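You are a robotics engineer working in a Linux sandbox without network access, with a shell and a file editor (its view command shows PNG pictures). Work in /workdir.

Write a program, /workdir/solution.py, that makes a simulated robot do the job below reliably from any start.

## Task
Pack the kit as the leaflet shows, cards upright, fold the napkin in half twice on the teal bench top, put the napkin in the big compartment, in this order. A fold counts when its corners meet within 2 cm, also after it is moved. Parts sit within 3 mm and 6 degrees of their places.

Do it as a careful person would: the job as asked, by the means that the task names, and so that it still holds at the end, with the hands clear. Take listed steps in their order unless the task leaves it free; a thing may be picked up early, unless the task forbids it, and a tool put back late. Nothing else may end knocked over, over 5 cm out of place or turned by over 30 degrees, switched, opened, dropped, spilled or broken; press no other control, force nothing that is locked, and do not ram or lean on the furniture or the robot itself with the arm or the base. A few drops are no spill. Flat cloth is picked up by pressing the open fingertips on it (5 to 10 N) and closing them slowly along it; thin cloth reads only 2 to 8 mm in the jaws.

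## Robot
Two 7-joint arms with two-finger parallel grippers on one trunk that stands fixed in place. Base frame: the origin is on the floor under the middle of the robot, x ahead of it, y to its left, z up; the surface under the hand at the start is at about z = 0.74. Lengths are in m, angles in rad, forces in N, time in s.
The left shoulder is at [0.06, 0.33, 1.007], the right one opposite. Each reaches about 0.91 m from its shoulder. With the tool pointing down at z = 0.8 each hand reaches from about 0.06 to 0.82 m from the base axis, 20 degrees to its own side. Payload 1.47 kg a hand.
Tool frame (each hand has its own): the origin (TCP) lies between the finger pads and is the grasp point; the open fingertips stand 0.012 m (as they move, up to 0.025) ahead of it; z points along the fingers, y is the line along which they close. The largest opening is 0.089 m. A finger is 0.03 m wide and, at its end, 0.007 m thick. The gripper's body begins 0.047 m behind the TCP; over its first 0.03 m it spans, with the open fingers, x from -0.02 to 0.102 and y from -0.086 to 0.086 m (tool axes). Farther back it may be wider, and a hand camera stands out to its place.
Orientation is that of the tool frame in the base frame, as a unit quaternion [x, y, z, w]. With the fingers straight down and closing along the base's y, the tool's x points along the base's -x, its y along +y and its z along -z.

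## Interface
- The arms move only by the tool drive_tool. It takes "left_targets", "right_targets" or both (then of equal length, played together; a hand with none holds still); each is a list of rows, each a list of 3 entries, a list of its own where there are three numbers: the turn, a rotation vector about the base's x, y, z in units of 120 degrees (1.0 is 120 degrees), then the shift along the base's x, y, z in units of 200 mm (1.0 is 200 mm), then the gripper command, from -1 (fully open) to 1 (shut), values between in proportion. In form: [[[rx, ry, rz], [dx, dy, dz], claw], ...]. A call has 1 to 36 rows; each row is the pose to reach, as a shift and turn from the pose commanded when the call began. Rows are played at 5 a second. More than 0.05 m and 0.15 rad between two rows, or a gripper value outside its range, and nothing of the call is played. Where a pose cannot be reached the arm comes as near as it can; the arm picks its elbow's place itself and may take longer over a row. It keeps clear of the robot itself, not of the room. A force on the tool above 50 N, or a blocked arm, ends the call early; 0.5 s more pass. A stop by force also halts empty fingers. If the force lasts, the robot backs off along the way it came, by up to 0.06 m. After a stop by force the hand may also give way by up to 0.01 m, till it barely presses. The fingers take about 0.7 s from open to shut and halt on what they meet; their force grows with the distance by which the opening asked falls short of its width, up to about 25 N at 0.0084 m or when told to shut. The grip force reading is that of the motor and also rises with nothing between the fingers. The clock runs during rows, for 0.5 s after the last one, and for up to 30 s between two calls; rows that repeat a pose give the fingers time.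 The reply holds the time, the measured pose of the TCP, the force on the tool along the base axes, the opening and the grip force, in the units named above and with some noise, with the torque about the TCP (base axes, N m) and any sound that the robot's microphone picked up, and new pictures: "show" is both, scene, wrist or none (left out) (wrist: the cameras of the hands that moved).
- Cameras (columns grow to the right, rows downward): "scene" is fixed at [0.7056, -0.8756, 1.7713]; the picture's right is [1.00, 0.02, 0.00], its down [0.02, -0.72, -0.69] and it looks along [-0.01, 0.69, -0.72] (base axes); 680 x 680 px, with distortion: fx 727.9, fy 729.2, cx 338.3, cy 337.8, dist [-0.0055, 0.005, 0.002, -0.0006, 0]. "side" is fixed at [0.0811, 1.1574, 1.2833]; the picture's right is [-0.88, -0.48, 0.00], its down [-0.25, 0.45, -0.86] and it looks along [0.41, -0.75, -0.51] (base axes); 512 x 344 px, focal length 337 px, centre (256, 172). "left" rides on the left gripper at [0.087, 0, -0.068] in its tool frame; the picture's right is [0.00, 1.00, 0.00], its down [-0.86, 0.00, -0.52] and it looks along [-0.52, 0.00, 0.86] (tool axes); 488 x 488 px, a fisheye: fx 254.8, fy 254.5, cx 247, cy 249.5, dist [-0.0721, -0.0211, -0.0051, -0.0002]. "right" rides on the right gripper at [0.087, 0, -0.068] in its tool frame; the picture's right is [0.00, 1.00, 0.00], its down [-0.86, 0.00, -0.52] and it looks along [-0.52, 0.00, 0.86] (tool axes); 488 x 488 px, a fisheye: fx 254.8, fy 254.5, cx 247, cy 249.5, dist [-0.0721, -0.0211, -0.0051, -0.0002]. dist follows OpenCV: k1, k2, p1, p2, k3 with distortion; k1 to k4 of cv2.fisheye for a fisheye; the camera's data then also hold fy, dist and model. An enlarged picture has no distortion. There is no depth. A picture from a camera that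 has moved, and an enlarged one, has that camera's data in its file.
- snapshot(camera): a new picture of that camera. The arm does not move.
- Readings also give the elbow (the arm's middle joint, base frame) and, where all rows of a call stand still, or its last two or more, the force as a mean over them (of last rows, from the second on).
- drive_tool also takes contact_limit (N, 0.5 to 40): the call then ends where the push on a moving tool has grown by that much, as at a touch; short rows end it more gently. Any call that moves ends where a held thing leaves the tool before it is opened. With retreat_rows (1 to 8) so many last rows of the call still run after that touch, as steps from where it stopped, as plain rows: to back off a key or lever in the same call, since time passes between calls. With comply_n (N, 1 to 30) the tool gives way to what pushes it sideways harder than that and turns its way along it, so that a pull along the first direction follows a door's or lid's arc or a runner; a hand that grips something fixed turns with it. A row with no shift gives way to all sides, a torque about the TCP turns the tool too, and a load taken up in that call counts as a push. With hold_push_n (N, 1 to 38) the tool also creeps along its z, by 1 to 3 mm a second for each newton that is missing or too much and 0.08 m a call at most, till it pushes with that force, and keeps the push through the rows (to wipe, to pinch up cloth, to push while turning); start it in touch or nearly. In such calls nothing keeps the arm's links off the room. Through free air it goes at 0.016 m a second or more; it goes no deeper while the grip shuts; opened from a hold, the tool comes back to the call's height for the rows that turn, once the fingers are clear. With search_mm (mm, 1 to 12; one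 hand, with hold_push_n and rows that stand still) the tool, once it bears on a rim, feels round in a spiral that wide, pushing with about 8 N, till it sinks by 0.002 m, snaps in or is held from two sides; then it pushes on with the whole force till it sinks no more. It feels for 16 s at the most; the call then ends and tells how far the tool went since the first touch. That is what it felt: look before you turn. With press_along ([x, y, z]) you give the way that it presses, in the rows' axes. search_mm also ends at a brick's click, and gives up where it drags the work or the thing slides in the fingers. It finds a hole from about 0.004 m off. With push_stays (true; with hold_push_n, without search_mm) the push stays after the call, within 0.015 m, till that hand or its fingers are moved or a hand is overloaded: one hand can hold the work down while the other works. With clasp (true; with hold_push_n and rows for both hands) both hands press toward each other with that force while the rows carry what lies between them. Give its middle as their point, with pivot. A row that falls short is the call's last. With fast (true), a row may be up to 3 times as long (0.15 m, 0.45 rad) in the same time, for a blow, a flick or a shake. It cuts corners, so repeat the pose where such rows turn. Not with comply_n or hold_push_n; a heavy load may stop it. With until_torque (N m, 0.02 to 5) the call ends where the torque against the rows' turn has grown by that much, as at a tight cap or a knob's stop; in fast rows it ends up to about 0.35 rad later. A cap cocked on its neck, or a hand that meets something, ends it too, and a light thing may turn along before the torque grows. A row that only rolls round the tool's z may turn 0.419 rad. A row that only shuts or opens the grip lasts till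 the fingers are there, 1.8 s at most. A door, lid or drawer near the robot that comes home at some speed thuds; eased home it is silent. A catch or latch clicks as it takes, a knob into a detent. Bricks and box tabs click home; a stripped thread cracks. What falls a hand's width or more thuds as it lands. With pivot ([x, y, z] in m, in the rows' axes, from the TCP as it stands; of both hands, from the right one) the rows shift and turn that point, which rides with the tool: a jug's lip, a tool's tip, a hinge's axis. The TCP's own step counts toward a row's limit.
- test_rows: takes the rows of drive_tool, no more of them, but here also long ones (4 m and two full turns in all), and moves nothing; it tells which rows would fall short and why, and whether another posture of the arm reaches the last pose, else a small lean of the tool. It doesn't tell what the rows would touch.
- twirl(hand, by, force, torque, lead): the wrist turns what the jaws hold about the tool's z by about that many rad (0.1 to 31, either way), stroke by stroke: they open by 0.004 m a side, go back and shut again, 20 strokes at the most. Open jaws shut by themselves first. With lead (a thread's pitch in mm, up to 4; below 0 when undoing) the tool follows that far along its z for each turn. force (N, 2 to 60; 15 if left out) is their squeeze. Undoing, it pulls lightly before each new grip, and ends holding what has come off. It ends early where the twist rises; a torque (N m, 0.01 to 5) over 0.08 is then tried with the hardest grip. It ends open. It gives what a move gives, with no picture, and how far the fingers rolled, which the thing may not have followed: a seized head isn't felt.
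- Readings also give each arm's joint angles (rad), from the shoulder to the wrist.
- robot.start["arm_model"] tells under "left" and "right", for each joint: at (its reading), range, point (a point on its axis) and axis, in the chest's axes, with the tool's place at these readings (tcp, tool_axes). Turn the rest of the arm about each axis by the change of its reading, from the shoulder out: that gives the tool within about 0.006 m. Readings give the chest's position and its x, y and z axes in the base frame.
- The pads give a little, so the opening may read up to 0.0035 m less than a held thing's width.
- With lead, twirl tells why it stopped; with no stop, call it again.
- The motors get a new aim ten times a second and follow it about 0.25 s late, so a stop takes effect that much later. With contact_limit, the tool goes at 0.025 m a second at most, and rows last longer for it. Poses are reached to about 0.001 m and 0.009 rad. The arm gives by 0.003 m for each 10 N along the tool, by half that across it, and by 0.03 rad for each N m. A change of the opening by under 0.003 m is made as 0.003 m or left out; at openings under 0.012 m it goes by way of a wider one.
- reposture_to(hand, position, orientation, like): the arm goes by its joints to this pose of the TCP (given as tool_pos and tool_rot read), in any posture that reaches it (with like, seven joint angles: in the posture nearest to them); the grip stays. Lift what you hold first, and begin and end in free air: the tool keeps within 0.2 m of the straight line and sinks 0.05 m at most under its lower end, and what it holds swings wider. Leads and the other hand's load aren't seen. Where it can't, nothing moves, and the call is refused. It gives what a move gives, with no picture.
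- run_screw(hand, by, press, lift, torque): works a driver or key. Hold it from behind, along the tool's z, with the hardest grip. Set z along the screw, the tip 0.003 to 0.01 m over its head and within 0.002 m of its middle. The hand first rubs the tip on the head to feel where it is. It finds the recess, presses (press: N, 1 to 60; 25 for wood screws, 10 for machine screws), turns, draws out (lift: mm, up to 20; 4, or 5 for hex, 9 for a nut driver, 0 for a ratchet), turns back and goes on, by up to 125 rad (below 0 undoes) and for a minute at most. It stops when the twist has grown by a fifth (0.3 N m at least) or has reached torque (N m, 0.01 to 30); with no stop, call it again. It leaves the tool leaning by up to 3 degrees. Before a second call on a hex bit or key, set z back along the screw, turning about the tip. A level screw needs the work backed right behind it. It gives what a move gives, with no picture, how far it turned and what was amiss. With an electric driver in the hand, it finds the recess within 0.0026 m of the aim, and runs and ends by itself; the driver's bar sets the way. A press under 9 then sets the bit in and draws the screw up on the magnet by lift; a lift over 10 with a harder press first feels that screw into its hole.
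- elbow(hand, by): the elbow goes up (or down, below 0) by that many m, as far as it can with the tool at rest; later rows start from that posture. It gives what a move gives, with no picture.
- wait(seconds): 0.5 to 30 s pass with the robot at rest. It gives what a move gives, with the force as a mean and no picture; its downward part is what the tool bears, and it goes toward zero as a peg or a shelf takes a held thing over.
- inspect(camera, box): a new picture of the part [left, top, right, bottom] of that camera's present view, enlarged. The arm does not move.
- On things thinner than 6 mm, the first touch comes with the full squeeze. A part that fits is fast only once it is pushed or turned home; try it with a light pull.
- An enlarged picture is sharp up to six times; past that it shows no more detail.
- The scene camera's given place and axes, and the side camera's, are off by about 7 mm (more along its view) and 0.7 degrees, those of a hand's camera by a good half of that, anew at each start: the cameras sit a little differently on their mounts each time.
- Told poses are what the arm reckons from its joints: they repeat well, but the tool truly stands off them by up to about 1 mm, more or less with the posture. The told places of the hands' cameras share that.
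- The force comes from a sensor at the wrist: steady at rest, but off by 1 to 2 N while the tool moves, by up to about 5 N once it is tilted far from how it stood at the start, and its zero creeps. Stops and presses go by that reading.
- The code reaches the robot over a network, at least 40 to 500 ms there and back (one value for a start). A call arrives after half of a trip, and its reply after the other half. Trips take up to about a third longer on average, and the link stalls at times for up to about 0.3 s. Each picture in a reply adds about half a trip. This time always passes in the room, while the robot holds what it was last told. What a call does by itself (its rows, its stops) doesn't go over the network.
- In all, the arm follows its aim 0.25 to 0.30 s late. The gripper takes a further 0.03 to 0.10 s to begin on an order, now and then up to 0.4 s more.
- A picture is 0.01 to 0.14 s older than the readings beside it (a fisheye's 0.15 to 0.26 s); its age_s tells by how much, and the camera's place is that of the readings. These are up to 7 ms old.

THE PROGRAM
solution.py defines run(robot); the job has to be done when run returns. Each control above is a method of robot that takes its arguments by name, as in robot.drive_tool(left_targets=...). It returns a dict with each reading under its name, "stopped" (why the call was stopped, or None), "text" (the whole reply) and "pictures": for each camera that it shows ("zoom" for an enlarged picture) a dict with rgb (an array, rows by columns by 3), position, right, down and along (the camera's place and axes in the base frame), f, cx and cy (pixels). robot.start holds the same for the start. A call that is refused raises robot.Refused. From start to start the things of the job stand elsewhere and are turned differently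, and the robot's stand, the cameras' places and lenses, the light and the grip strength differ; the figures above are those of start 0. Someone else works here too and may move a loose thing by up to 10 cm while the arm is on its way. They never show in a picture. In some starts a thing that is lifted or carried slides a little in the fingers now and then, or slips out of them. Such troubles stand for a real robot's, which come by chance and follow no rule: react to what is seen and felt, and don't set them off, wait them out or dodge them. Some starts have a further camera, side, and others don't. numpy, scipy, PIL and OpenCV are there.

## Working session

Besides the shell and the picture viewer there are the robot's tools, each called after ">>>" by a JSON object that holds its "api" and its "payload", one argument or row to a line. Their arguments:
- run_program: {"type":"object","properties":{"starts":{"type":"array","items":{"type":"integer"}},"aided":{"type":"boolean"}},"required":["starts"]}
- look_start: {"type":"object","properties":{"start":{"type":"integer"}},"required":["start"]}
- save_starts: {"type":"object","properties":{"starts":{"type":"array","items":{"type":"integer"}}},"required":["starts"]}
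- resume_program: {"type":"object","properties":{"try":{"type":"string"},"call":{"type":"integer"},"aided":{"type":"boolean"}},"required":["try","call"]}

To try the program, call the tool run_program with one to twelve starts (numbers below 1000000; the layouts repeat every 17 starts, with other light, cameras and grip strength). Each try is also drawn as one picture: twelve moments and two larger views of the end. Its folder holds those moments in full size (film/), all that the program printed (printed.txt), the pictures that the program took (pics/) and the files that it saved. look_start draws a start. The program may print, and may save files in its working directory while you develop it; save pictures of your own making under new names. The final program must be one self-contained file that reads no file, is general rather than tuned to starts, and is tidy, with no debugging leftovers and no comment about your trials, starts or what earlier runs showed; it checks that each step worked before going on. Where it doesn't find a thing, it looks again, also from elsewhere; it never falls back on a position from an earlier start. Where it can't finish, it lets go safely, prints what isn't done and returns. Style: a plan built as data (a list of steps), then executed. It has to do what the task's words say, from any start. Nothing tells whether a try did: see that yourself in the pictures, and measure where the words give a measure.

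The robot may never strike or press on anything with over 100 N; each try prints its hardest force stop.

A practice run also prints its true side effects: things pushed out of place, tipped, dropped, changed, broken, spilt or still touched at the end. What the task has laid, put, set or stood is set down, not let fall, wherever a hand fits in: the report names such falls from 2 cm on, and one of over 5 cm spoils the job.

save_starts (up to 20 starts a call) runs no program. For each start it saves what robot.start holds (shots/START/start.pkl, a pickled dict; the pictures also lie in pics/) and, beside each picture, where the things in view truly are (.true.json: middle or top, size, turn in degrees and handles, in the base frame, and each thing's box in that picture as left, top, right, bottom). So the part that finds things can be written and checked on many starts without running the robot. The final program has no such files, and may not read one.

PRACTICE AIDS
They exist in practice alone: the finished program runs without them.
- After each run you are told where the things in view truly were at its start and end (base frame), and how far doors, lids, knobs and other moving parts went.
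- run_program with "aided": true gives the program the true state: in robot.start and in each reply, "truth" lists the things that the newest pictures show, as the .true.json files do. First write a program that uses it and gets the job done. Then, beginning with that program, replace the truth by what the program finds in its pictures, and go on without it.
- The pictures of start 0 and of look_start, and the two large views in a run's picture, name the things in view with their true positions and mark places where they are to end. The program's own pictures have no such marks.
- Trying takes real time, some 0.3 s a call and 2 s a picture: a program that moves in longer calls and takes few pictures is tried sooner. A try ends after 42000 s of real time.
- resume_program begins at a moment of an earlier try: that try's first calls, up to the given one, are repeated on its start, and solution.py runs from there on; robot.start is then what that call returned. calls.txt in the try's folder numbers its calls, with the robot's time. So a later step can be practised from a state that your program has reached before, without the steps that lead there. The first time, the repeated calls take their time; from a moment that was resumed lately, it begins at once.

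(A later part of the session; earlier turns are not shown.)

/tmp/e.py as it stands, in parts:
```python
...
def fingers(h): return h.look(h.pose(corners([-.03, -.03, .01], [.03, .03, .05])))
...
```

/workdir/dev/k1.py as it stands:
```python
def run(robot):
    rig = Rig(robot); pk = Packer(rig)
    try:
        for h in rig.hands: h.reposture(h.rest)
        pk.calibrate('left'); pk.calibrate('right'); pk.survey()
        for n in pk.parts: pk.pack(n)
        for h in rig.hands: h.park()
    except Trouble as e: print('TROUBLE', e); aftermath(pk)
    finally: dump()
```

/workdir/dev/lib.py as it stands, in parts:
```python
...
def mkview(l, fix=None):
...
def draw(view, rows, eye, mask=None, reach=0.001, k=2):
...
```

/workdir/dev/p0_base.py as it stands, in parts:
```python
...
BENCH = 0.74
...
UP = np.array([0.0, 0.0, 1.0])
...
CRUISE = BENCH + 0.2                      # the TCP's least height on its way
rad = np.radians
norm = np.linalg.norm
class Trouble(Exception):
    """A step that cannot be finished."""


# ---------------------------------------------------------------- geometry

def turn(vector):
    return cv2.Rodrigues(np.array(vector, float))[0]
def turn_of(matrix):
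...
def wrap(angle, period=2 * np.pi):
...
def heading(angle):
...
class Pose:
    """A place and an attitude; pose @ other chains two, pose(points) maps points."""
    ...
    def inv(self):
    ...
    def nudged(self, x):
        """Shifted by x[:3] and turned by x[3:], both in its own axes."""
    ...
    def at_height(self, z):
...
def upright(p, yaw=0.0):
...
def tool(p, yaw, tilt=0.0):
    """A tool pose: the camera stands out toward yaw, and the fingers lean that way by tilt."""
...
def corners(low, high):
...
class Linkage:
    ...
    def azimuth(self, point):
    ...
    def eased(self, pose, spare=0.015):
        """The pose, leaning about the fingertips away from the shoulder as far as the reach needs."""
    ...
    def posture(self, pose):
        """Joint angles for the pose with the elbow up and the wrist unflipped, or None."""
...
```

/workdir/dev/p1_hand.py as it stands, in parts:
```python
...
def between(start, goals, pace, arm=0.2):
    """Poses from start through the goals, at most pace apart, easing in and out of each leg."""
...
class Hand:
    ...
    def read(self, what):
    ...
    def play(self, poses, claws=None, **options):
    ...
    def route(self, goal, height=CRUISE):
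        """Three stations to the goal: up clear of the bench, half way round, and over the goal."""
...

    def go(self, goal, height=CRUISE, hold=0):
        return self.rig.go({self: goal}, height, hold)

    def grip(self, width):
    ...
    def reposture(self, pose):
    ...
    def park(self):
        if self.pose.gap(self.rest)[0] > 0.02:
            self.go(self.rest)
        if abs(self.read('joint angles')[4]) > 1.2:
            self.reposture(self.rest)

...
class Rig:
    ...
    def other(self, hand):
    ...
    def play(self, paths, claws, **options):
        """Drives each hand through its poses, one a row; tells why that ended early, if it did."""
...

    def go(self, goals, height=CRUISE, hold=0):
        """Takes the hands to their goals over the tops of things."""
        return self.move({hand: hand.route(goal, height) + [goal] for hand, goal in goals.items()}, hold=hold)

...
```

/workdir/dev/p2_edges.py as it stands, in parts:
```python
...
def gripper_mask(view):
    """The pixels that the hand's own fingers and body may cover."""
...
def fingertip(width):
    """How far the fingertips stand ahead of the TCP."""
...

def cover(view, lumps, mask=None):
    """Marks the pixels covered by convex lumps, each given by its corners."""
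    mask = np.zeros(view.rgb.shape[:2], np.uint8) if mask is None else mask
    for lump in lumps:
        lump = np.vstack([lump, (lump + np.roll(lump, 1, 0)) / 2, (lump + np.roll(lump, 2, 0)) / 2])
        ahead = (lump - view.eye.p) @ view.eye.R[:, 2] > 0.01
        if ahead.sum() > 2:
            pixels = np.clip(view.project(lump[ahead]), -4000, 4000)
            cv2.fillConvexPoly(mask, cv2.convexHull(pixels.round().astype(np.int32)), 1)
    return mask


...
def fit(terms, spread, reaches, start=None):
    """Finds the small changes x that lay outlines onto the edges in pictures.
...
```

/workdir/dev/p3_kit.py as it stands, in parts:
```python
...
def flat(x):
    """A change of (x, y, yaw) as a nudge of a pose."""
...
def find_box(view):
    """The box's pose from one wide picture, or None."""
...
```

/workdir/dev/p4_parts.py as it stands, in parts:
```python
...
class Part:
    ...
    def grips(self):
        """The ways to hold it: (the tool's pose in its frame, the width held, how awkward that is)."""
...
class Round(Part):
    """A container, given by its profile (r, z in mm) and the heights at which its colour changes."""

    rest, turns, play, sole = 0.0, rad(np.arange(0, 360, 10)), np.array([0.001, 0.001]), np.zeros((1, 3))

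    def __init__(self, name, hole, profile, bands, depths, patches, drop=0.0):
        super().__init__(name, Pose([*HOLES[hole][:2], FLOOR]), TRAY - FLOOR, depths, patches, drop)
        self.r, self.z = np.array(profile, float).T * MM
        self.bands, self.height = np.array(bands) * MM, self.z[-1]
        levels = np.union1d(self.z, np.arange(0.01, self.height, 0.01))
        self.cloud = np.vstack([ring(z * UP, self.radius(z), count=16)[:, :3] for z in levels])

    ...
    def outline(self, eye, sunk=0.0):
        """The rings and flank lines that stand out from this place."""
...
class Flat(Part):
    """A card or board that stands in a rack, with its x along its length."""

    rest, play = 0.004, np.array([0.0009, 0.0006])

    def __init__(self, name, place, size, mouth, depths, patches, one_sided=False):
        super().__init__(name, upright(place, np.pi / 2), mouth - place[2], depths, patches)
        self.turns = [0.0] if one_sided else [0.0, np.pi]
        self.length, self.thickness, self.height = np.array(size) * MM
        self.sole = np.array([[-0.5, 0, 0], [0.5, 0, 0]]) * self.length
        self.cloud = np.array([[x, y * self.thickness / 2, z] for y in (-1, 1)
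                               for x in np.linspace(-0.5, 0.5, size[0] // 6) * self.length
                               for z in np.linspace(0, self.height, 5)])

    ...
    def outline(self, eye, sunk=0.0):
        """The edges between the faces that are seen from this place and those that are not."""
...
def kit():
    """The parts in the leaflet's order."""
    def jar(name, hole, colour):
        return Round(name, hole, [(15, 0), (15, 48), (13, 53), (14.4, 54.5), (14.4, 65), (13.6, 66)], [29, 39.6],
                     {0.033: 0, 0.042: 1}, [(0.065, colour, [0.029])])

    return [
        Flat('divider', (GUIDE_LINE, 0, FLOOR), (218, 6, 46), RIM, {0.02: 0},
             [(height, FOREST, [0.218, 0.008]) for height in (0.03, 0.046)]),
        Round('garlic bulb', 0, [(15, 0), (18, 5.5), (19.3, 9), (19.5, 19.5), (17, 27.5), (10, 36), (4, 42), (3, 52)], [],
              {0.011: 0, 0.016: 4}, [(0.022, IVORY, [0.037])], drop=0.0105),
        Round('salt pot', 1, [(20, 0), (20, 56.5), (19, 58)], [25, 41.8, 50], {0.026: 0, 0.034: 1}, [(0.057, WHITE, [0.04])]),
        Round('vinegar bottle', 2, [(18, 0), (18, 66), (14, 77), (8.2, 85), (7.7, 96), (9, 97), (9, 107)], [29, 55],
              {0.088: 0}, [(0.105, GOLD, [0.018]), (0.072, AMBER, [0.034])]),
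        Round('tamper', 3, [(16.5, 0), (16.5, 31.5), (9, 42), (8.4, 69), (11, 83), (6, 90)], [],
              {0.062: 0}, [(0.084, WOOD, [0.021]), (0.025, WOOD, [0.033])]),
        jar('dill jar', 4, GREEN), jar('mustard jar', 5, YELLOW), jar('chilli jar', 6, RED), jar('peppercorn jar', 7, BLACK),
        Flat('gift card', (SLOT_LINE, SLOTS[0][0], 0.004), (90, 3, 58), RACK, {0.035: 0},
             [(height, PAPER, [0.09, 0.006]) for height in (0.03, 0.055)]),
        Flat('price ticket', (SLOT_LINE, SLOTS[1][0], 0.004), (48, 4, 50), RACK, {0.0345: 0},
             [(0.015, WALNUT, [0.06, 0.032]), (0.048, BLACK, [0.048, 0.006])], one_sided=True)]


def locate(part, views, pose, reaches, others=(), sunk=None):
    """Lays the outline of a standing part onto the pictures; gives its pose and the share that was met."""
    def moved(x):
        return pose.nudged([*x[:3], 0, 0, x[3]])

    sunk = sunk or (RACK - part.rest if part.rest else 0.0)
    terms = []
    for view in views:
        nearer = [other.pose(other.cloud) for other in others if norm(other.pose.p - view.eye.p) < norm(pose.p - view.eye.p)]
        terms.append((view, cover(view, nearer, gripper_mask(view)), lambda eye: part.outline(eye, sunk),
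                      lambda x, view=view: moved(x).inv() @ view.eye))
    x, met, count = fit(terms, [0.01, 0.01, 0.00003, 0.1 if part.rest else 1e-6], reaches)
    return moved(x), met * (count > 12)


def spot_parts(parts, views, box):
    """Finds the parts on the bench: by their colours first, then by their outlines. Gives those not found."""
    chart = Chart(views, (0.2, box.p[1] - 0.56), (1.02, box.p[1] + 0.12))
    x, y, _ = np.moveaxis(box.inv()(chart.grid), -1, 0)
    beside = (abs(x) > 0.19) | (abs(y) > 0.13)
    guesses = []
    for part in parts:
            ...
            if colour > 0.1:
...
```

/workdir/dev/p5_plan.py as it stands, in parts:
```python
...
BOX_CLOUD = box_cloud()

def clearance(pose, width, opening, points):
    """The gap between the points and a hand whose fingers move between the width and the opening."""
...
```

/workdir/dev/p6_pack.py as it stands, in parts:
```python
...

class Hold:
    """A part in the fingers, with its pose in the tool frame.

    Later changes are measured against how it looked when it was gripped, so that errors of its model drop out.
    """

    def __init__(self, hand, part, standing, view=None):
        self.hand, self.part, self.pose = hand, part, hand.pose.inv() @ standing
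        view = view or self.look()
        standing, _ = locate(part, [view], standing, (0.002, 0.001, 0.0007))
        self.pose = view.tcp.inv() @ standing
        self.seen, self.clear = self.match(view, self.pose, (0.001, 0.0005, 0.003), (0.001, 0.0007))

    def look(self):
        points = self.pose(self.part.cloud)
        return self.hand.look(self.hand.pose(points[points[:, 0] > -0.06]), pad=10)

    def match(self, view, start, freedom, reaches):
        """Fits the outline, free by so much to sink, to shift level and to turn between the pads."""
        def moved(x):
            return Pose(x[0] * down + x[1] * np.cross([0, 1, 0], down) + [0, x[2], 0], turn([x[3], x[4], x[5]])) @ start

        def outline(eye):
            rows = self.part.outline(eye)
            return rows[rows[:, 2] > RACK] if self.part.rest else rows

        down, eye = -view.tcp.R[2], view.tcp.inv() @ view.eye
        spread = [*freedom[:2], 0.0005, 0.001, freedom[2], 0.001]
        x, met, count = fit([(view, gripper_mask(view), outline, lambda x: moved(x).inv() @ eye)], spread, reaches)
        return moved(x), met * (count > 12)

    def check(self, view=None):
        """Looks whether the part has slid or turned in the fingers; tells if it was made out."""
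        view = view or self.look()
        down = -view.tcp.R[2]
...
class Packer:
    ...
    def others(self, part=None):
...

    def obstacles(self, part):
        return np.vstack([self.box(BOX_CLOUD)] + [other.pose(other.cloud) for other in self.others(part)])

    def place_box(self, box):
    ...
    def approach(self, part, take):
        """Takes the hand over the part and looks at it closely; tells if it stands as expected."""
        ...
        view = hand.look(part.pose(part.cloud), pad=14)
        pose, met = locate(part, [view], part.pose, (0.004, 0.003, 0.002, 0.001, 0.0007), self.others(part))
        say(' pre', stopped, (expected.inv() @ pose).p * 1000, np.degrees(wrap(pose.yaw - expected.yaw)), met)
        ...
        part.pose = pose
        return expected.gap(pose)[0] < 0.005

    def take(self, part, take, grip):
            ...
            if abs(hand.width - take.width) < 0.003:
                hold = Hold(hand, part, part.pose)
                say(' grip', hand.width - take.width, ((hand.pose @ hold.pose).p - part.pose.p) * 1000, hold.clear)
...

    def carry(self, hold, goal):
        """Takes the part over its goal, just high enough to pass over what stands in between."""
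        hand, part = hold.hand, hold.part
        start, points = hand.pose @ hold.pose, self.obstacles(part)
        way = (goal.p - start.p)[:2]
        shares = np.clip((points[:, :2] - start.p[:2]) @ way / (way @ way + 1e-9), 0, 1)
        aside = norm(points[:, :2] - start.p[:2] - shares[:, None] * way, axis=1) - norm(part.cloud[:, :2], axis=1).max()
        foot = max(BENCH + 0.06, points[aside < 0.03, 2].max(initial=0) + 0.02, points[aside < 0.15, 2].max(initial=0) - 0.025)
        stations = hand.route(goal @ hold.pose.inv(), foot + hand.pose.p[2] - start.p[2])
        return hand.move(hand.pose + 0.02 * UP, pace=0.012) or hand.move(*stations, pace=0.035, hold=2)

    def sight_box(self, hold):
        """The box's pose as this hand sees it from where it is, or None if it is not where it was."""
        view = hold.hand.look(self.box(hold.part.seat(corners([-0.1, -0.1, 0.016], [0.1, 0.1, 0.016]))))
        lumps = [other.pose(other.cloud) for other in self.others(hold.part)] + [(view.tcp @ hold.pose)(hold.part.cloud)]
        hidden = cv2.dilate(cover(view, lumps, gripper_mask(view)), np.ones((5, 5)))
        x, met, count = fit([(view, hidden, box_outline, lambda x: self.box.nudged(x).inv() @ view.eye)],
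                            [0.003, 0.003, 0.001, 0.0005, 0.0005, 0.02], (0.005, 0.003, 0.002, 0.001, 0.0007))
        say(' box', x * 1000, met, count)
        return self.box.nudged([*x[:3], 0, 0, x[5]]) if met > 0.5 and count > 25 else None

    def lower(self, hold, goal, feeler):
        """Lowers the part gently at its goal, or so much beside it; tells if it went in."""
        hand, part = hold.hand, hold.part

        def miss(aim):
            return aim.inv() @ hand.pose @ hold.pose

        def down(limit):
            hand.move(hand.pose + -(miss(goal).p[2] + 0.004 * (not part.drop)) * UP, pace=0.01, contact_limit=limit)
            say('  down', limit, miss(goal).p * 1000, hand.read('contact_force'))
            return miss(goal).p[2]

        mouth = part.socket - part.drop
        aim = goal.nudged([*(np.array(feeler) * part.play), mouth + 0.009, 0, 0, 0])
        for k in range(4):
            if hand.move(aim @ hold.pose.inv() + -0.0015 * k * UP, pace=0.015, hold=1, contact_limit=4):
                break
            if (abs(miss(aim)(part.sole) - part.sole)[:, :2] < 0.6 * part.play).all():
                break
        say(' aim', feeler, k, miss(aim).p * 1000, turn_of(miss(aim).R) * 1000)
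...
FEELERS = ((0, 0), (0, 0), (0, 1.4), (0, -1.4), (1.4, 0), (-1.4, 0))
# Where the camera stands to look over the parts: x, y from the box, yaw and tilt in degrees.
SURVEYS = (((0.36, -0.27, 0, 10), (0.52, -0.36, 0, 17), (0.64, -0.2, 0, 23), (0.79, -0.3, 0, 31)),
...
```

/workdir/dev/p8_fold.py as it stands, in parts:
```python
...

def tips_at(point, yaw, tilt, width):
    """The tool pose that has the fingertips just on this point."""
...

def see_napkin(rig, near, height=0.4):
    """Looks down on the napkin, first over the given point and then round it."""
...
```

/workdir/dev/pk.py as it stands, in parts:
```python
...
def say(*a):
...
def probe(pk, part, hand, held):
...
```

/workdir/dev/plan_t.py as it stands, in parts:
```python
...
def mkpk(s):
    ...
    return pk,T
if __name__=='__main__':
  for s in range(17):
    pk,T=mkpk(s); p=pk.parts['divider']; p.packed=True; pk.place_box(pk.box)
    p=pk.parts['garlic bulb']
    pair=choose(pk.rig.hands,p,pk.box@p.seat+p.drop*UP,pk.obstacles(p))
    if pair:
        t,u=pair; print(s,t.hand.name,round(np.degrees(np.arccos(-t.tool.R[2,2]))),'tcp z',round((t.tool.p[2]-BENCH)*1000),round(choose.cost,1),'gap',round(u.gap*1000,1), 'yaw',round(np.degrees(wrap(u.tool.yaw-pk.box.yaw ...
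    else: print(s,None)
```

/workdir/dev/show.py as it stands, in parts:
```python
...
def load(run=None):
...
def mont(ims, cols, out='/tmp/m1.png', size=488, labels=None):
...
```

View /tmp/m1.png

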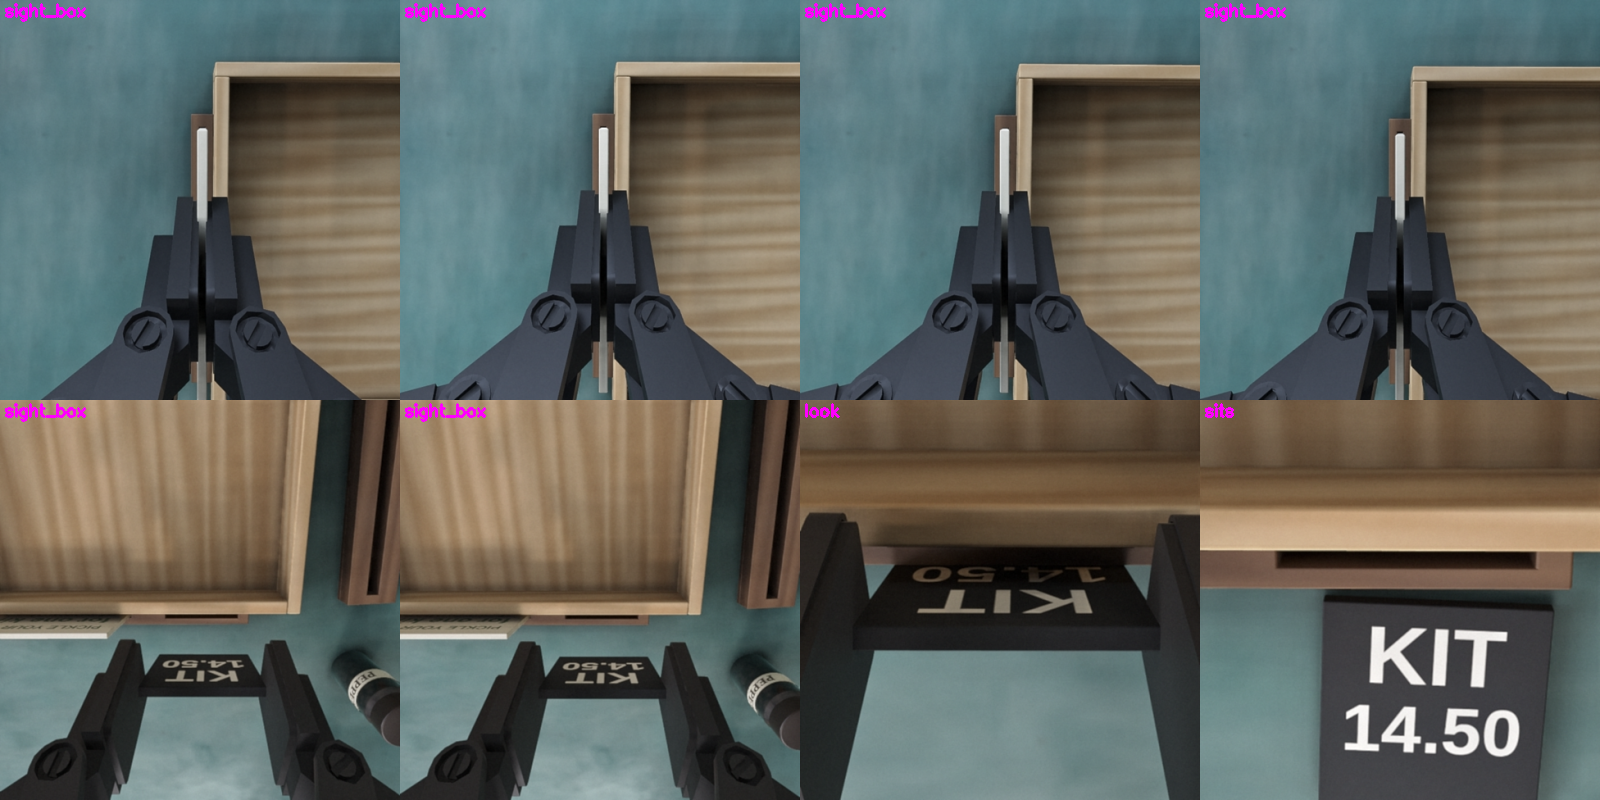

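```bash
cd /workdir; cat > /tmp/a.py <<'E'
import sys; sys.path.insert(0,'/workdir/dev')
from lib import *
L=load('/workdir/runs/033_start0'); P={p.name:p for p in kit()}; part=P['price ticket']
ims=[]
for i in (73,78):
    v=mkview(L[i]); t=[t for t in (L[i]['truth']['things'] if isinstance(L[i]['truth'],dict) else L[i]['truth']) if 'ticket' in t['name']][0]; print(t['centre'],t['yaw'],t['tilt'])
    pose=upright([*t['centre'][:2],BENCH+.004],rad(t['yaw']))
    ims.append(draw(v,np.hstack([pose(part.outline(pose.inv()@v.eye,.012)[:,:3]),part.outline(pose.inv()@v.eye,.012)[:,3:6]@pose.R.T,part.outline(pose.inv()@v.eye,.012)[:,6:9]@pose.R.T,part.outline(pose.inv()@v.eye,.012)[:,9:]]),v.eye,k=1))
    p,met=locate(part,[v],pose,(0.004,0.003,0.002,0.001,0.0007)); print((pose.inv()@p).p*1000,np.degrees(wrap(p.yaw-pose.yaw)),met)
mont(ims,2,size=600)
E
python3 /tmp/a.py
```

```text
[0.899, -0.119, 0.769] -76.0 0
[ 0.66  0.36 -0.  ] -0.2441040407133178 0.8714285714285714
[0.899, -0.119, 0.769] -76.0 0
[ 0.84  0.24 -0.  ] 0.37545595626205386 1.0
```

View /tmp/m1.png

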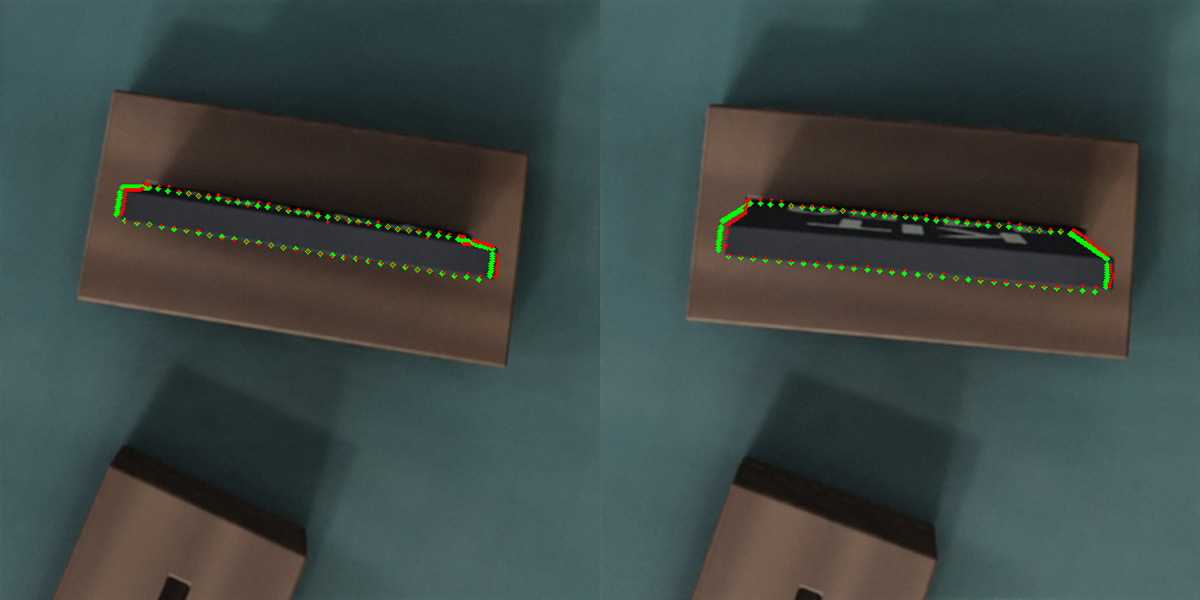

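```bash
cd /workdir; cat > /tmp/a.py <<'E'
import sys; sys.path.insert(0,'/workdir/dev')
from lib import *
for s in (0,11):
  L=load(f'/workdir/runs/033_start{s}'); print(s)
  for i,l in enumerate(L):
    if l['tag'] in('approach','sits') and (s==0 or i>40) and i<76: print(i,l['tag'][:3],l['hand'][0],np.round(np.degrees(l['joints'])).astype(int).tolist(),(l['meas'][0]*100).round().astype(int).tolist())
E
python3 /tmp/a.py
```

```text
0
18 app l [20, 55, 37, 68, -52, 58, 67] [63, -12, 85]
22 sit l [-18, 66, 64, 69, -42, 64, -52] [70, 6, 85]
23 app r [0, 56, 21, 58, -14, 66, -53] [75, -18, 84]
27 sit r [20, 36, 19, 94, -16, 38, 5] [59, 6, 84]
28 app l [-114, -31, 138, 111, 36, 35, -27] [59, 6, 84]
32 sit l [-144, -62, 137, 56, 38, 59, 2] [79, 14, 85]
33 app r [21, 10, -17, 134, 86, 25, -113] [58, -27, 85]
37 sit r [49, 69, -36, 53, 41, 27, -5] [79, 9, 86]
38 app r [21, 30, -23, 96, 55, 38, -76] [74, -25, 92]
42 sit r [42, 57, -29, 57, 40, 38, -23] [79, 4, 92]
43 app r [165, 42, -110, 163, 41, 16, 19] [38, -12, 89]
47 sit r [43, 54, -30, 69, 37, 30, -16] [79, -2, 90]
48 app r [11, 54, -19, 67, 49, 34, -52] [85, -32, 86]
52 sit r [50, 63, -27, 56, 33, 32, -10] [73, 14, 87]
53 app r [29, 23, -22, 113, 47, 35, -77] [64, -21, 86]
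57 sit r [46, 61, -28, 54, 32, 46, -12] [73, 9, 87]
58 app r [31, 42, -38, 92, 38, 38, -22] [74, -32, 86]
62 sit r [44, 57, -28, 59, 31, 50, -16] [73, 4, 87]
63 app r [87, -1, -80, 140, -20, 29, 53] [51, -30, 86]
67 sit r [173, -78, -96, 57, -85, 78, 30] [74, -2, 87]
68 app r [175, -75, -92, 53, -85, 83, 28] [74, -2, 92]
72 sit r [154, -82, -86, 109, -79, 66, -5] [47, 10, 88]
73 app r [167, -90, -94, 46, -97, 43, 14] [89, -12, 87]
11
42 sit r [27, 37, -25, 84, 28, 50, -43] [73, -21, 89]
43 app r [16, 35, -38, 102, 35, 33, -20] [68, -52, 86]
47 sit r [47, 33, -26, 100, 24, 32, -16] [66, -5, 87]
48 app r [28, 27, -39, 112, 28, 35, -18] [64, -42, 86]
52 sit r [45, 33, -29, 98, 21, 39, -8] [66, -11, 87]
53 app r [13, 61, -25, 58, 32, 37, -15] [87, -34, 86]
57 sit r [16, 26, -5, 107, 45, 33, -79] [67, -16, 87]
58 app r [3, 8, -25, 132, 19, 28, -38] [53, -51, 86]
62 sit r [23, 27, -14, 104, 12, 36, -13] [67, -21, 87]
63 app r [13, 34, -17, 93, 15, 40, -10] [72, -34, 86]
```

```bash
cd /workdir; python3 - <<'E'
s=open('dev/p0_base.py').read()
s=s.replace('''    """A step that cannot be finished."""
''','''    """A step that cannot be finished."""


class Slipped(Trouble):
    """What was held has left the fingers."""
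''')
open('dev/p0_base.py','w').write(s)

s=open('dev/p1_hand.py').read()
s=s.replace('''    def go(self, goal, height=CRUISE, hold=0):
        return self.rig.go({self: goal}, height, hold)
''','''    def go(self, goal, hold=0):
        """Takes the empty hand to the goal, by way of its rest if the arm has wound itself up."""
        if self.wound:
            self.park()
        stopped = self.rig.go({self: goal}, hold)
        if stopped and self.wound:
            self.park()
            stopped = self.rig.go({self: goal}, hold)
        return stopped

    @property
    def wound(self):
        joints = self.read('joint angles')
        return abs(joints[0]) > 1.8 or abs(joints[2]) > 1.1 or abs(joints[4]) > 1.9 or joints[5] < 0
''')
s=s.replace('''            self.go(self.rest)
        if abs(self.read('joint angles')[4]) > 1.2:
            self.reposture(self.rest)''','''            self.rig.go({self: self.rest})
        if self.wound:
            self.reposture(self.rest)''')
s=s.replace('''    def go(self, goals, height=CRUISE, hold=0):''','''    def go(self, goals, hold=0):''').replace("hand.route(goal, height) + [goal]","hand.route(goal) + [goal]")
open('dev/p1_hand.py','w').write(s)

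s=open('dev/p4_parts.py').read()
s=s.replace("def __init__(self, name, place, size, mouth, depths, patches, one_sided=False):","def __init__(self, name, place, size, mouth, depths, patches):").replace("        self.turns = [0.0] if one_sided else [0.0, np.pi]\n","").replace(", one_sided=True)",")")
s=s.replace("rest, play = 0.004, np.array([0.0009, 0.0006])","rest, turns = 0.004, (0.0, np.pi)").replace("rest, turns, play, sole = 0.0, rad(np.arange(0, 360, 10)), np.array([0.001, 0.001]), np.zeros((1, 3))","rest, turns, sole = 0.0, rad(np.arange(0, 360, 10)), np.zeros((1, 3))")
a=s.index("def locate("); b=s.index("def spot_parts")
s=s[:a]+'''def locate(part, views, pose, reaches, others=(), sunk=None, lean=0.0):
    """Lays the outline of a standing part onto the pictures; gives its pose and the share that was met."""
    sunk = sunk or (RACK - part.rest if part.rest else 0.0)
    terms = []
    for view in views:
        nearer = [other.pose(other.cloud) for other in others if norm(other.pose.p - view.eye.p) < norm(pose.p - view.eye.p)]
        terms.append((view, cover(view, nearer, gripper_mask(view)), lambda eye: part.outline(eye, sunk),
                      lambda x, view=view: pose.nudged(x).inv() @ view.eye))
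    x, met, count = fit(terms, np.array([0.01, 0.01, 0, lean, 0, 0.1 if part.rest else 0]) + 1e-6, reaches)
    return pose.nudged(x), met * (count > 12)


def locate_near(part, views, pose, reaches, others=(), lean=0.0):
    """The same from several starts round the pose, till one fits well."""
    best = pose, 0.0
    for yaw in (0, -0.12, 0.12, -0.24, 0.24) if part.rest else (0,):
        for x, y in ((0, 0), (0, -0.005), (0, 0.005)) + ((-0.005, 0), (0.005, 0)) * (not part.rest):
            if best[1] < 0.8:
                found = locate(part, views, pose.nudged(flat([x, y, yaw])), reaches, others, lean=lean)
                best = max(best, found, key=lambda found: found[1])
    return best


'''+s[b:]
open('dev/p4_parts.py','w').write(s)

s=open('dev/p5_plan.py').read()
a=s.index("def clearance(")
s=s[:a]+'''class Room:
    """What a hand has to keep clear of: the bench, the box and points on the things about."""

    def __init__(self, box, points):
        self.box, self.points = box, points

    def near(self, pose):
        return Room(self.box, self.points[norm(self.points - pose.p, axis=1) < 0.22])

    def ground(self, points):
        """The height of the bench, the box's floor or its tray under each point."""
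        x, y, _ = np.moveaxis(self.box.inv()(points), -1, 0)
        return BENCH + ((abs(x - 0.007) < 0.17) & (abs(y) < 0.115)) * np.where(x > GUIDE_LINE + 0.003, TRAY, FLOOR)

    def gaps(self, pose, width, opening):
        """How far a hand is from the things and from the ground, while its fingers move between two widths."""
        inner, outer, tip = width / 2, opening / 2, max(fingertip(width), fingertip(opening))
        low, high = np.array([[[-0.015, inner, tip - 0.04], [0.015, outer + 0.007, tip]],
                              [[-0.009, inner, tip - 0.05], [0.009, outer + 0.015, tip - 0.01]],
                              [[-0.018, inner, -0.06], [0.018, outer + 0.04, tip - 0.037]],
                              [[-0.02, 0, -0.077], [0.102, 0.05, -0.047]],
                              [[-0.045, 0, -0.3], [0.11, 0.075, -0.077]]]).transpose(1, 0, 2)
        local = pose.inv()(self.points)[:, None]
        local[..., 1] = abs(local[..., 1])
        hull = pose(np.where(corners([0, 0, 0], [1, 1, 1])[:, None], high, low * [1, 0, 1] - high * [0, 1, 0]).reshape(-1, 3))
        return (norm(np.maximum(0, np.maximum(low - local, local - high)), axis=-1).min(initial=1.0),
                (hull[:, 2] - self.ground(hull)).min())


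class Stance:
    """One way for a hand to stand at a part, with its cost."""

    def __init__(self, hand, pose, grip, width, play, room):
        self.hand, self.pose, self.tool, self.width = hand, pose, pose @ grip, width
        self.opening = max(width + 2 * play, 0.013)
        self.cost = np.inf
        swing, spare = hand.arm.swing(self.tool), hand.arm.spare(self.tool + 0.06 * UP)
        if abs(swing) < rad(115) and spare > 0.008:
            gap, above = room.gaps(self.tool, width, self.opening)
            if gap > 0.4 * play and above > 0:
                self.cost = (swing / rad(50)) ** 2 + 8 * max(0, 1 - gap / (2 * play)) ** 2 + 4 * max(0, 1 - spare / 0.03) ** 2

    @cached_property
    def strain(self):
        """The further cost of a posture with the wrist nearly straight, or folded close to the trunk."""
        joints = self.hand.arm.posture(self.tool)
        if joints is None or self.tool([0, 0, -0.25])[0] < 0.2:
            return np.inf
        return 30 * max(0, 0.3 - joints[5]) + 8 * max(0, joints[3] - 2.3)


def choose(hands, part, goal, room):
    """The best pair of stances, with one grip, to take the part where it is and to set it at the goal."""
    def stances(hand, pose, grip, width, play):
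        near = room.near(pose)
        every = [Stance(hand, pose @ upright(0 * UP, yaw), grip, width, play, near) for yaw in part.turns]
        return sorted((stance for stance in every if stance.cost < np.inf), key=lambda stance: stance.cost)[:8]

    options = []
    for hand in hands:
        for grip, width, awkward in part.grips():
            takes = stances(hand, part.pose, grip, width, 0.004)
            sets = stances(hand, goal, grip, width, 0.0018) if takes else []
            options += [(awkward + take.cost + put.cost + (hand.side > 0), take, put) for take in takes for put in sets]
    best, least = None, np.inf
    for cost, take, put in sorted(options, key=lambda option: option[0]):
        if cost < least and cost + take.strain < least and cost + take.strain + put.strain < least:
            best, least = (take, put), cost + take.strain + put.strain
    choose.cost = least
    return best
'''
open('dev/p5_plan.py','w').write(s)

s=open('dev/p6_pack.py').read()
a=s.index("class Hold:"); b=s.index("    def look(self):")
s=s[:a]+'''class Hold:
    """A part in the fingers, with its pose in the tool frame.

    Later changes are measured against how it looked when it was gripped, so that errors of its model drop out.
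    A card between the pads shows only its edge, so it is felt rather than looked at.
    """

    def __init__(self, hand, part):
        self.hand, self.part, self.width, self.pose = hand, part, hand.width, hand.pose.inv() @ part.pose
        self.edge_on = self.width < 0.01
        view = self.look()
        start = upright(part.pose.p, part.pose.yaw) if self.edge_on else part.pose
        self.pose = view.tcp.inv() @ locate(part, [view], start, (0.002, 0.001, 0.0007))[0]
        self.seen, self.clear = self.match(view, self.pose, (0.001, 0.0005, 0.003), (0.001, 0.0007))

    @property
    def place(self):
        return self.hand.pose @ self.pose

    def keep(self, stopped):
        """Passes on why a move stopped, unless the part is gone."""
        if 'left the tool' in (stopped or '') or self.hand.width < 0.5 * self.width:
            raise Slipped(f'the {self.part.name} slipped out of the fingers')
        return stopped

    def move(self, *places, **options):
        return self.keep(self.hand.move(*[place @ self.pose.inv() for place in places], **options))

    def sink(self, level, limit):
        """Lowers the part's foot toward a height till it meets so much force; gives the height it is at."""
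        self.move(self.place.at_height(level), pace=0.006, contact_limit=limit)
        return self.place.p[2]

'''+s[b:]
s=s.replace('''    def obstacles(self, part):
        return np.vstack([self.box(BOX_CLOUD)] + [other.pose(other.cloud) for other in self.others(part)])''','''    def room(self, part):
        return Room(self.box, np.vstack([self.box(BOX_CLOUD)] + [other.pose(other.cloud) for other in self.others(part)]))''')
s=s.replace('''        pose, met = locate(part, [view], part.pose, (0.004, 0.003, 0.002, 0.001, 0.0007), self.others(part))''','''        pose, met = locate_near(part, [view], part.pose, (0.004, 0.003, 0.002, 0.001, 0.0007), self.others(part), 0.01 * bool(part.rest))''')
s=s.replace("return expected.gap(pose)[0] < 0.005","return expected.gap(pose)[0] < 0.005 and expected.gap(pose)[1] < 0.1")
s=s.replace("hold = Hold(hand, part, part.pose)","hold = Hold(hand, part)")
a=s.index("    def carry(self"); b=s.index("# Where the camera stands")
s=s[:a]+'''    def carry(self, hold, goal):
        """Takes the part over its goal, just high enough to pass over what stands in between."""
        hand, start, points = hold.hand, hold.place, self.room(hold.part).points
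        way = (goal.p - start.p)[:2]
        shares = np.clip((points[:, :2] - start.p[:2]) @ way / (way @ way + 1e-9), 0, 1)
        aside = norm(points[:, :2] - start.p[:2] - shares[:, None] * way, axis=1) - norm(hold.part.cloud[:, :2], axis=1).max()
        foot = max(BENCH + 0.06, points[aside < 0.03, 2].max(initial=0) + 0.02, points[aside < 0.15, 2].max(initial=0) - 0.025)
        hold.move(start.at_height(max(start.p[2], min(foot, start.p[2] + 0.02))), pace=0.012)
        stations = hand.route(goal @ hold.pose.inv(), foot + hand.pose.p[2] - hold.place.p[2])
        stopped = hold.keep(hand.move(*stations, pace=0.035, hold=2))
        say(' carry', stopped) if stopped else 0

    def sight_box(self, hold, seat):
        """Takes the box's pose anew as this hand sees it over the seat, and follows the box if it has been moved."""
        for _ in range(3):
            view = hold.hand.look(self.box(seat(corners([-0.1, -0.1, 0.016], [0.1, 0.1, 0.016]))))
            lumps = [other.pose(other.cloud) for other in self.others(hold.part)] + [hold.place(hold.part.cloud)]
            hidden = cv2.dilate(cover(view, lumps, gripper_mask(view)), np.ones((5, 5)))
            x, met, count = fit([(view, hidden, box_outline, lambda x: self.box.nudged(x).inv() @ view.eye)],
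                                [0.003, 0.003, 0.001, 0.0005, 0.0005, 0.02], (0.005, 0.003, 0.002, 0.001, 0.0007))
            say(' box', x * 1000, met, count)
            if met > 0.5 and count > 12:
                self.place_box(self.box.nudged(flat(x[[0, 1, 5]])))
                return
            hold.keep(hold.hand.move(hold.hand.arm.eased(hold.hand.pose + 0.15 * UP), hold=2))
            self.place_box(find_box(hold.hand.look()) or self.box)
            self.carry(hold, self.box @ seat)
        raise Trouble('the box is not to be made out')

    def tamp(self, hold, seat):
        """Presses a card's edge on the box's near wall, which sets it level in the fingers and tells how low it hangs."""
        wall = self.box @ Pose([-0.1617, seat.p[1], RIM], seat.R)
        self.carry(hold, wall)
        level = hold.sink(wall.p[2] - 0.004, 12)
        say(' tamp', (level - wall.p[2]) * 1000)
        hold.pose = hold.hand.pose.inv() @ hold.place.at_height(wall.p[2])
        self.carry(hold, self.box @ seat)

    def lower(self, hold, goal):
        """Lowers the part into its seat, circling under a light push if it meets the edge; tells if it went in."""
        hand, part, floor = hold.hand, hold.part, goal.p[2]
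        mouth, target = part.socket - part.drop, floor - 0.004 * (not part.drop)
        for k in range(4):
            stopped = hold.move(goal + (mouth + 0.012 - 0.0015 * k) * UP, pace=0.015, hold=1, contact_limit=4)
            if stopped or abs((goal.inv() @ hold.place)(part.sole) - part.sole)[:, :2].max() < 0.0005:
                break
        heights = [hold.sink(target, 2) - floor]
        for radius in (0.0012, 0.0012, 0.0018, 0.0024):
            if heights[-1] > 0.55 * mouth:
                middle = (goal @ hold.pose.inv()).at_height(hand.pose.p[2])
                circle = [middle + radius * heading(goal.yaw + k * np.pi / 4) for k in range(2, 11)]
                hold.keep(hand.play(circle + [middle], hold_push_n=2 if mouth > 0.02 else 3, press_along=[0, 0, -1]))
                heights.append(hold.place.p[2] - floor)
        if 0.001 < heights[-1] < mouth - 0.002:
            heights.append(hold.sink(target, 7) - floor)
        say(' lower', k, np.array(heights) * 1000, (goal.inv() @ hold.place).p[:2] * 1000)
        if heights[-1] < 0.0045 or heights[0] - heights[-1] > max(mouth - 0.003, 0.008):
            if hold.edge_on or not part.rest or hold.check() and norm((goal.inv() @ hold.place).p[:2]) < 0.004:
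                return True
        hold.move(hold.place.at_height(floor + mouth + 0.025), pace=0.01)
        return False

    def insert(self, hold, seat):
        for attempt in range(5):
            before = hold.pose
            if not hold.edge_on:
                ok = hold.check()
                say(' held', ok, (hold.pose.p - before.p) @ hold.hand.pose.R.T * 1000, turn_of(hold.pose.R @ before.R.T) * 1000, hold.how[1:])
            elif attempt:
                self.tamp(hold, seat)
            self.sight_box(hold, seat)
            probe(self, hold.part, hold.hand, hold.pose)
            if self.lower(hold, self.box @ seat):
                return
        raise Trouble(f'the {hold.part.name} does not go into its seat')

    def sits(self, hand, part):
        """Tells if the part stands where it was set: a card by a touch on its top, a container by a look."""
        if part.rest:
            top = part.pose(part.height * UP)
            yaw = hand.arm.azimuth(top) + wrap(part.pose.yaw - hand.arm.azimuth(top), np.pi)
            tap = hand.arm.eased(tips_at(top, yaw, 0.0, 0))
            hand.grip(0)
            hand.move(tap + 0.025 * UP)
            touched = hand.move(tap + -0.007 * UP, pace=0.006, contact_limit=5)
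            excess = hand.pose(corners([-0.015, 0, fingertip(0)], [0.015, 0, fingertip(0)]))[:, 2].min() - top[2]
            hand.move(hand.pose + 0.03 * UP)
            say(' tap', bool(touched), excess * 1000)
            return bool(touched) and abs(excess) < 0.003
        view = hand.look(part.pose(part.cloud), pad=10)
        seen, met = locate(part, [view], part.pose, (0.003, 0.002, 0.001), self.others(part), part.socket)
        say(' sits', (part.pose.inv() @ seen).p * 1000, met)
        return met > 0.4 and seen.gap(part.pose)[0] < 0.004

    def plan(self, part):
        """The stances to take the part to its seat, or else to stand it in the big compartment for another grip."""
        for goal in [part.seat + part.drop * UP] + [Pose(BAY)] * (not part.rest):
            pair = choose(self.rig.hands, part, self.box @ goal, self.room(part))
            if pair:
                return *pair, goal.p[0] != BAY[0]
        raise Trouble(f'no hand can take the {part.name} to its seat')

    def pack(self, name):
        part = self.parts[name]
        for _ in range(6):
            take, put, final = self.plan(part)
            hand, grip, seat = take.hand, take.pose.inv() @ take.tool, self.box.inv() @ put.pose
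            say(name, hand.name, np.degrees(np.arccos(-take.tool.R[2, 2])), choose.cost, final)
            part.pose = take.pose
            hold = self.approach(part, take) and self.take(part, take, part.pose @ grip)
            if not hold:
                continue
            self.carry(hold, self.box @ seat)
            if final:
                self.insert(hold, seat)
            else:
                hold.sink(put.pose.p[2] - 0.004, 3)
            hand.grip(put.opening)
            hand.move(hand.pose + 0.06 * UP, pace=0.02, hold=1)
            part.pose, part.packed = self.box @ seat + -part.drop * final * UP, final
            if final:
                if not self.sits(hand, part):
                    print('NOT SITTING', name)
                return
        raise Trouble(f'the {name} cannot be packed')


'''+s[b:]
open('dev/p6_pack.py','w').write(s)
s=open('dev/p8_fold.py').read()
a=s.index("def tips_at"); b=s.index("def see_napkin")
t=s[a:b]; open('dev/p8_fold.py','w').write(s[:a]+s[b:])
s=open('dev/p2_edges.py').read()
s=s.replace("def cover(view",t+"def cover(view")
open('dev/p2_edges.py','w').write(s)
s=open('dev/plan_t.py').read()
a=s.index("if __name__")
s=s[:a]+'''if __name__=='__main__':
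  for s in range(17):
    pk,T=mkpk(s); out=[]
    for p in pk.parts.values():
        t0=time.time()
        try:
            t,u,f=pk.plan(p); out.append(f"{t.hand.name[0]}{choose.cost:.0f}{'' if f else '!'}")
            if not f: p.pose=u.pose; t,u,f=pk.plan(p); out[-1]+=f'{choose.cost:.0f}'
        except Trouble: out.append('NONE')
        p.packed=True; pk.place_box(pk.box)
    print(s,*out)
'''
open('dev/plan_t.py','w').write(s)
E
time python3 dev/plan_t.py; ./b.sh dev/pk.py dev/k1.py
```

```text
0 l3 r2!2 r1 r1 l3 r1 r1 r0 l1 r1 r5
1 r2 l2 l1 r0 r0 r0 l2 r0 l1 r1 r3
2 r2 l3 r1 r1 r0 l1 r0 r0 r0 r2 r3
3 r2 r2 r2 r0 r2 r1 r0 r0 l1 r4 r6
4 r3 l3 r0 r0 r1 r0 l3 r5 r5 r3 r8
5 r2 r2 r0 r1 r1 l1 l1 r2 r0 r3 r6
6 r4 r1 l1 r1 l4 l1 r0 r1 r0 r3 r6
7 r2 l2 r0 r0 r0 l1 r0 r0 l1 r1 r3
8 r3 r2 r0 l2 r3 r0 r0 r1 r0 r2 r3
9 r2 r3 r1 r0 r0 r0 l1 r0 r1 r2 r4
10 r2 l2 r9 l1 r0 l1 r0 r0 r1 r2 r4
11 r3 r2 r1 r4 r6 r0 r0 r1 r0 r5 r21
12 r2 r3 l2 l2 r0 r0 r4 l1 l2 r2 r5
13 r2 l2 l1 r0 r0 r0 r1 r4 r0 r3 r6
14 r2 r2 r0 r0 r5 r0 l2 r0 l1 r2 r4
15 r2 l3 r0 r1 l18 r4 l2 l1 r0 r2 r3
16 r3 r2 l3 r0 r0 l1 r1 r0 r2 r3 r4
real	1m50.899s
user	1m46.881s
sys	0m0.757s
```

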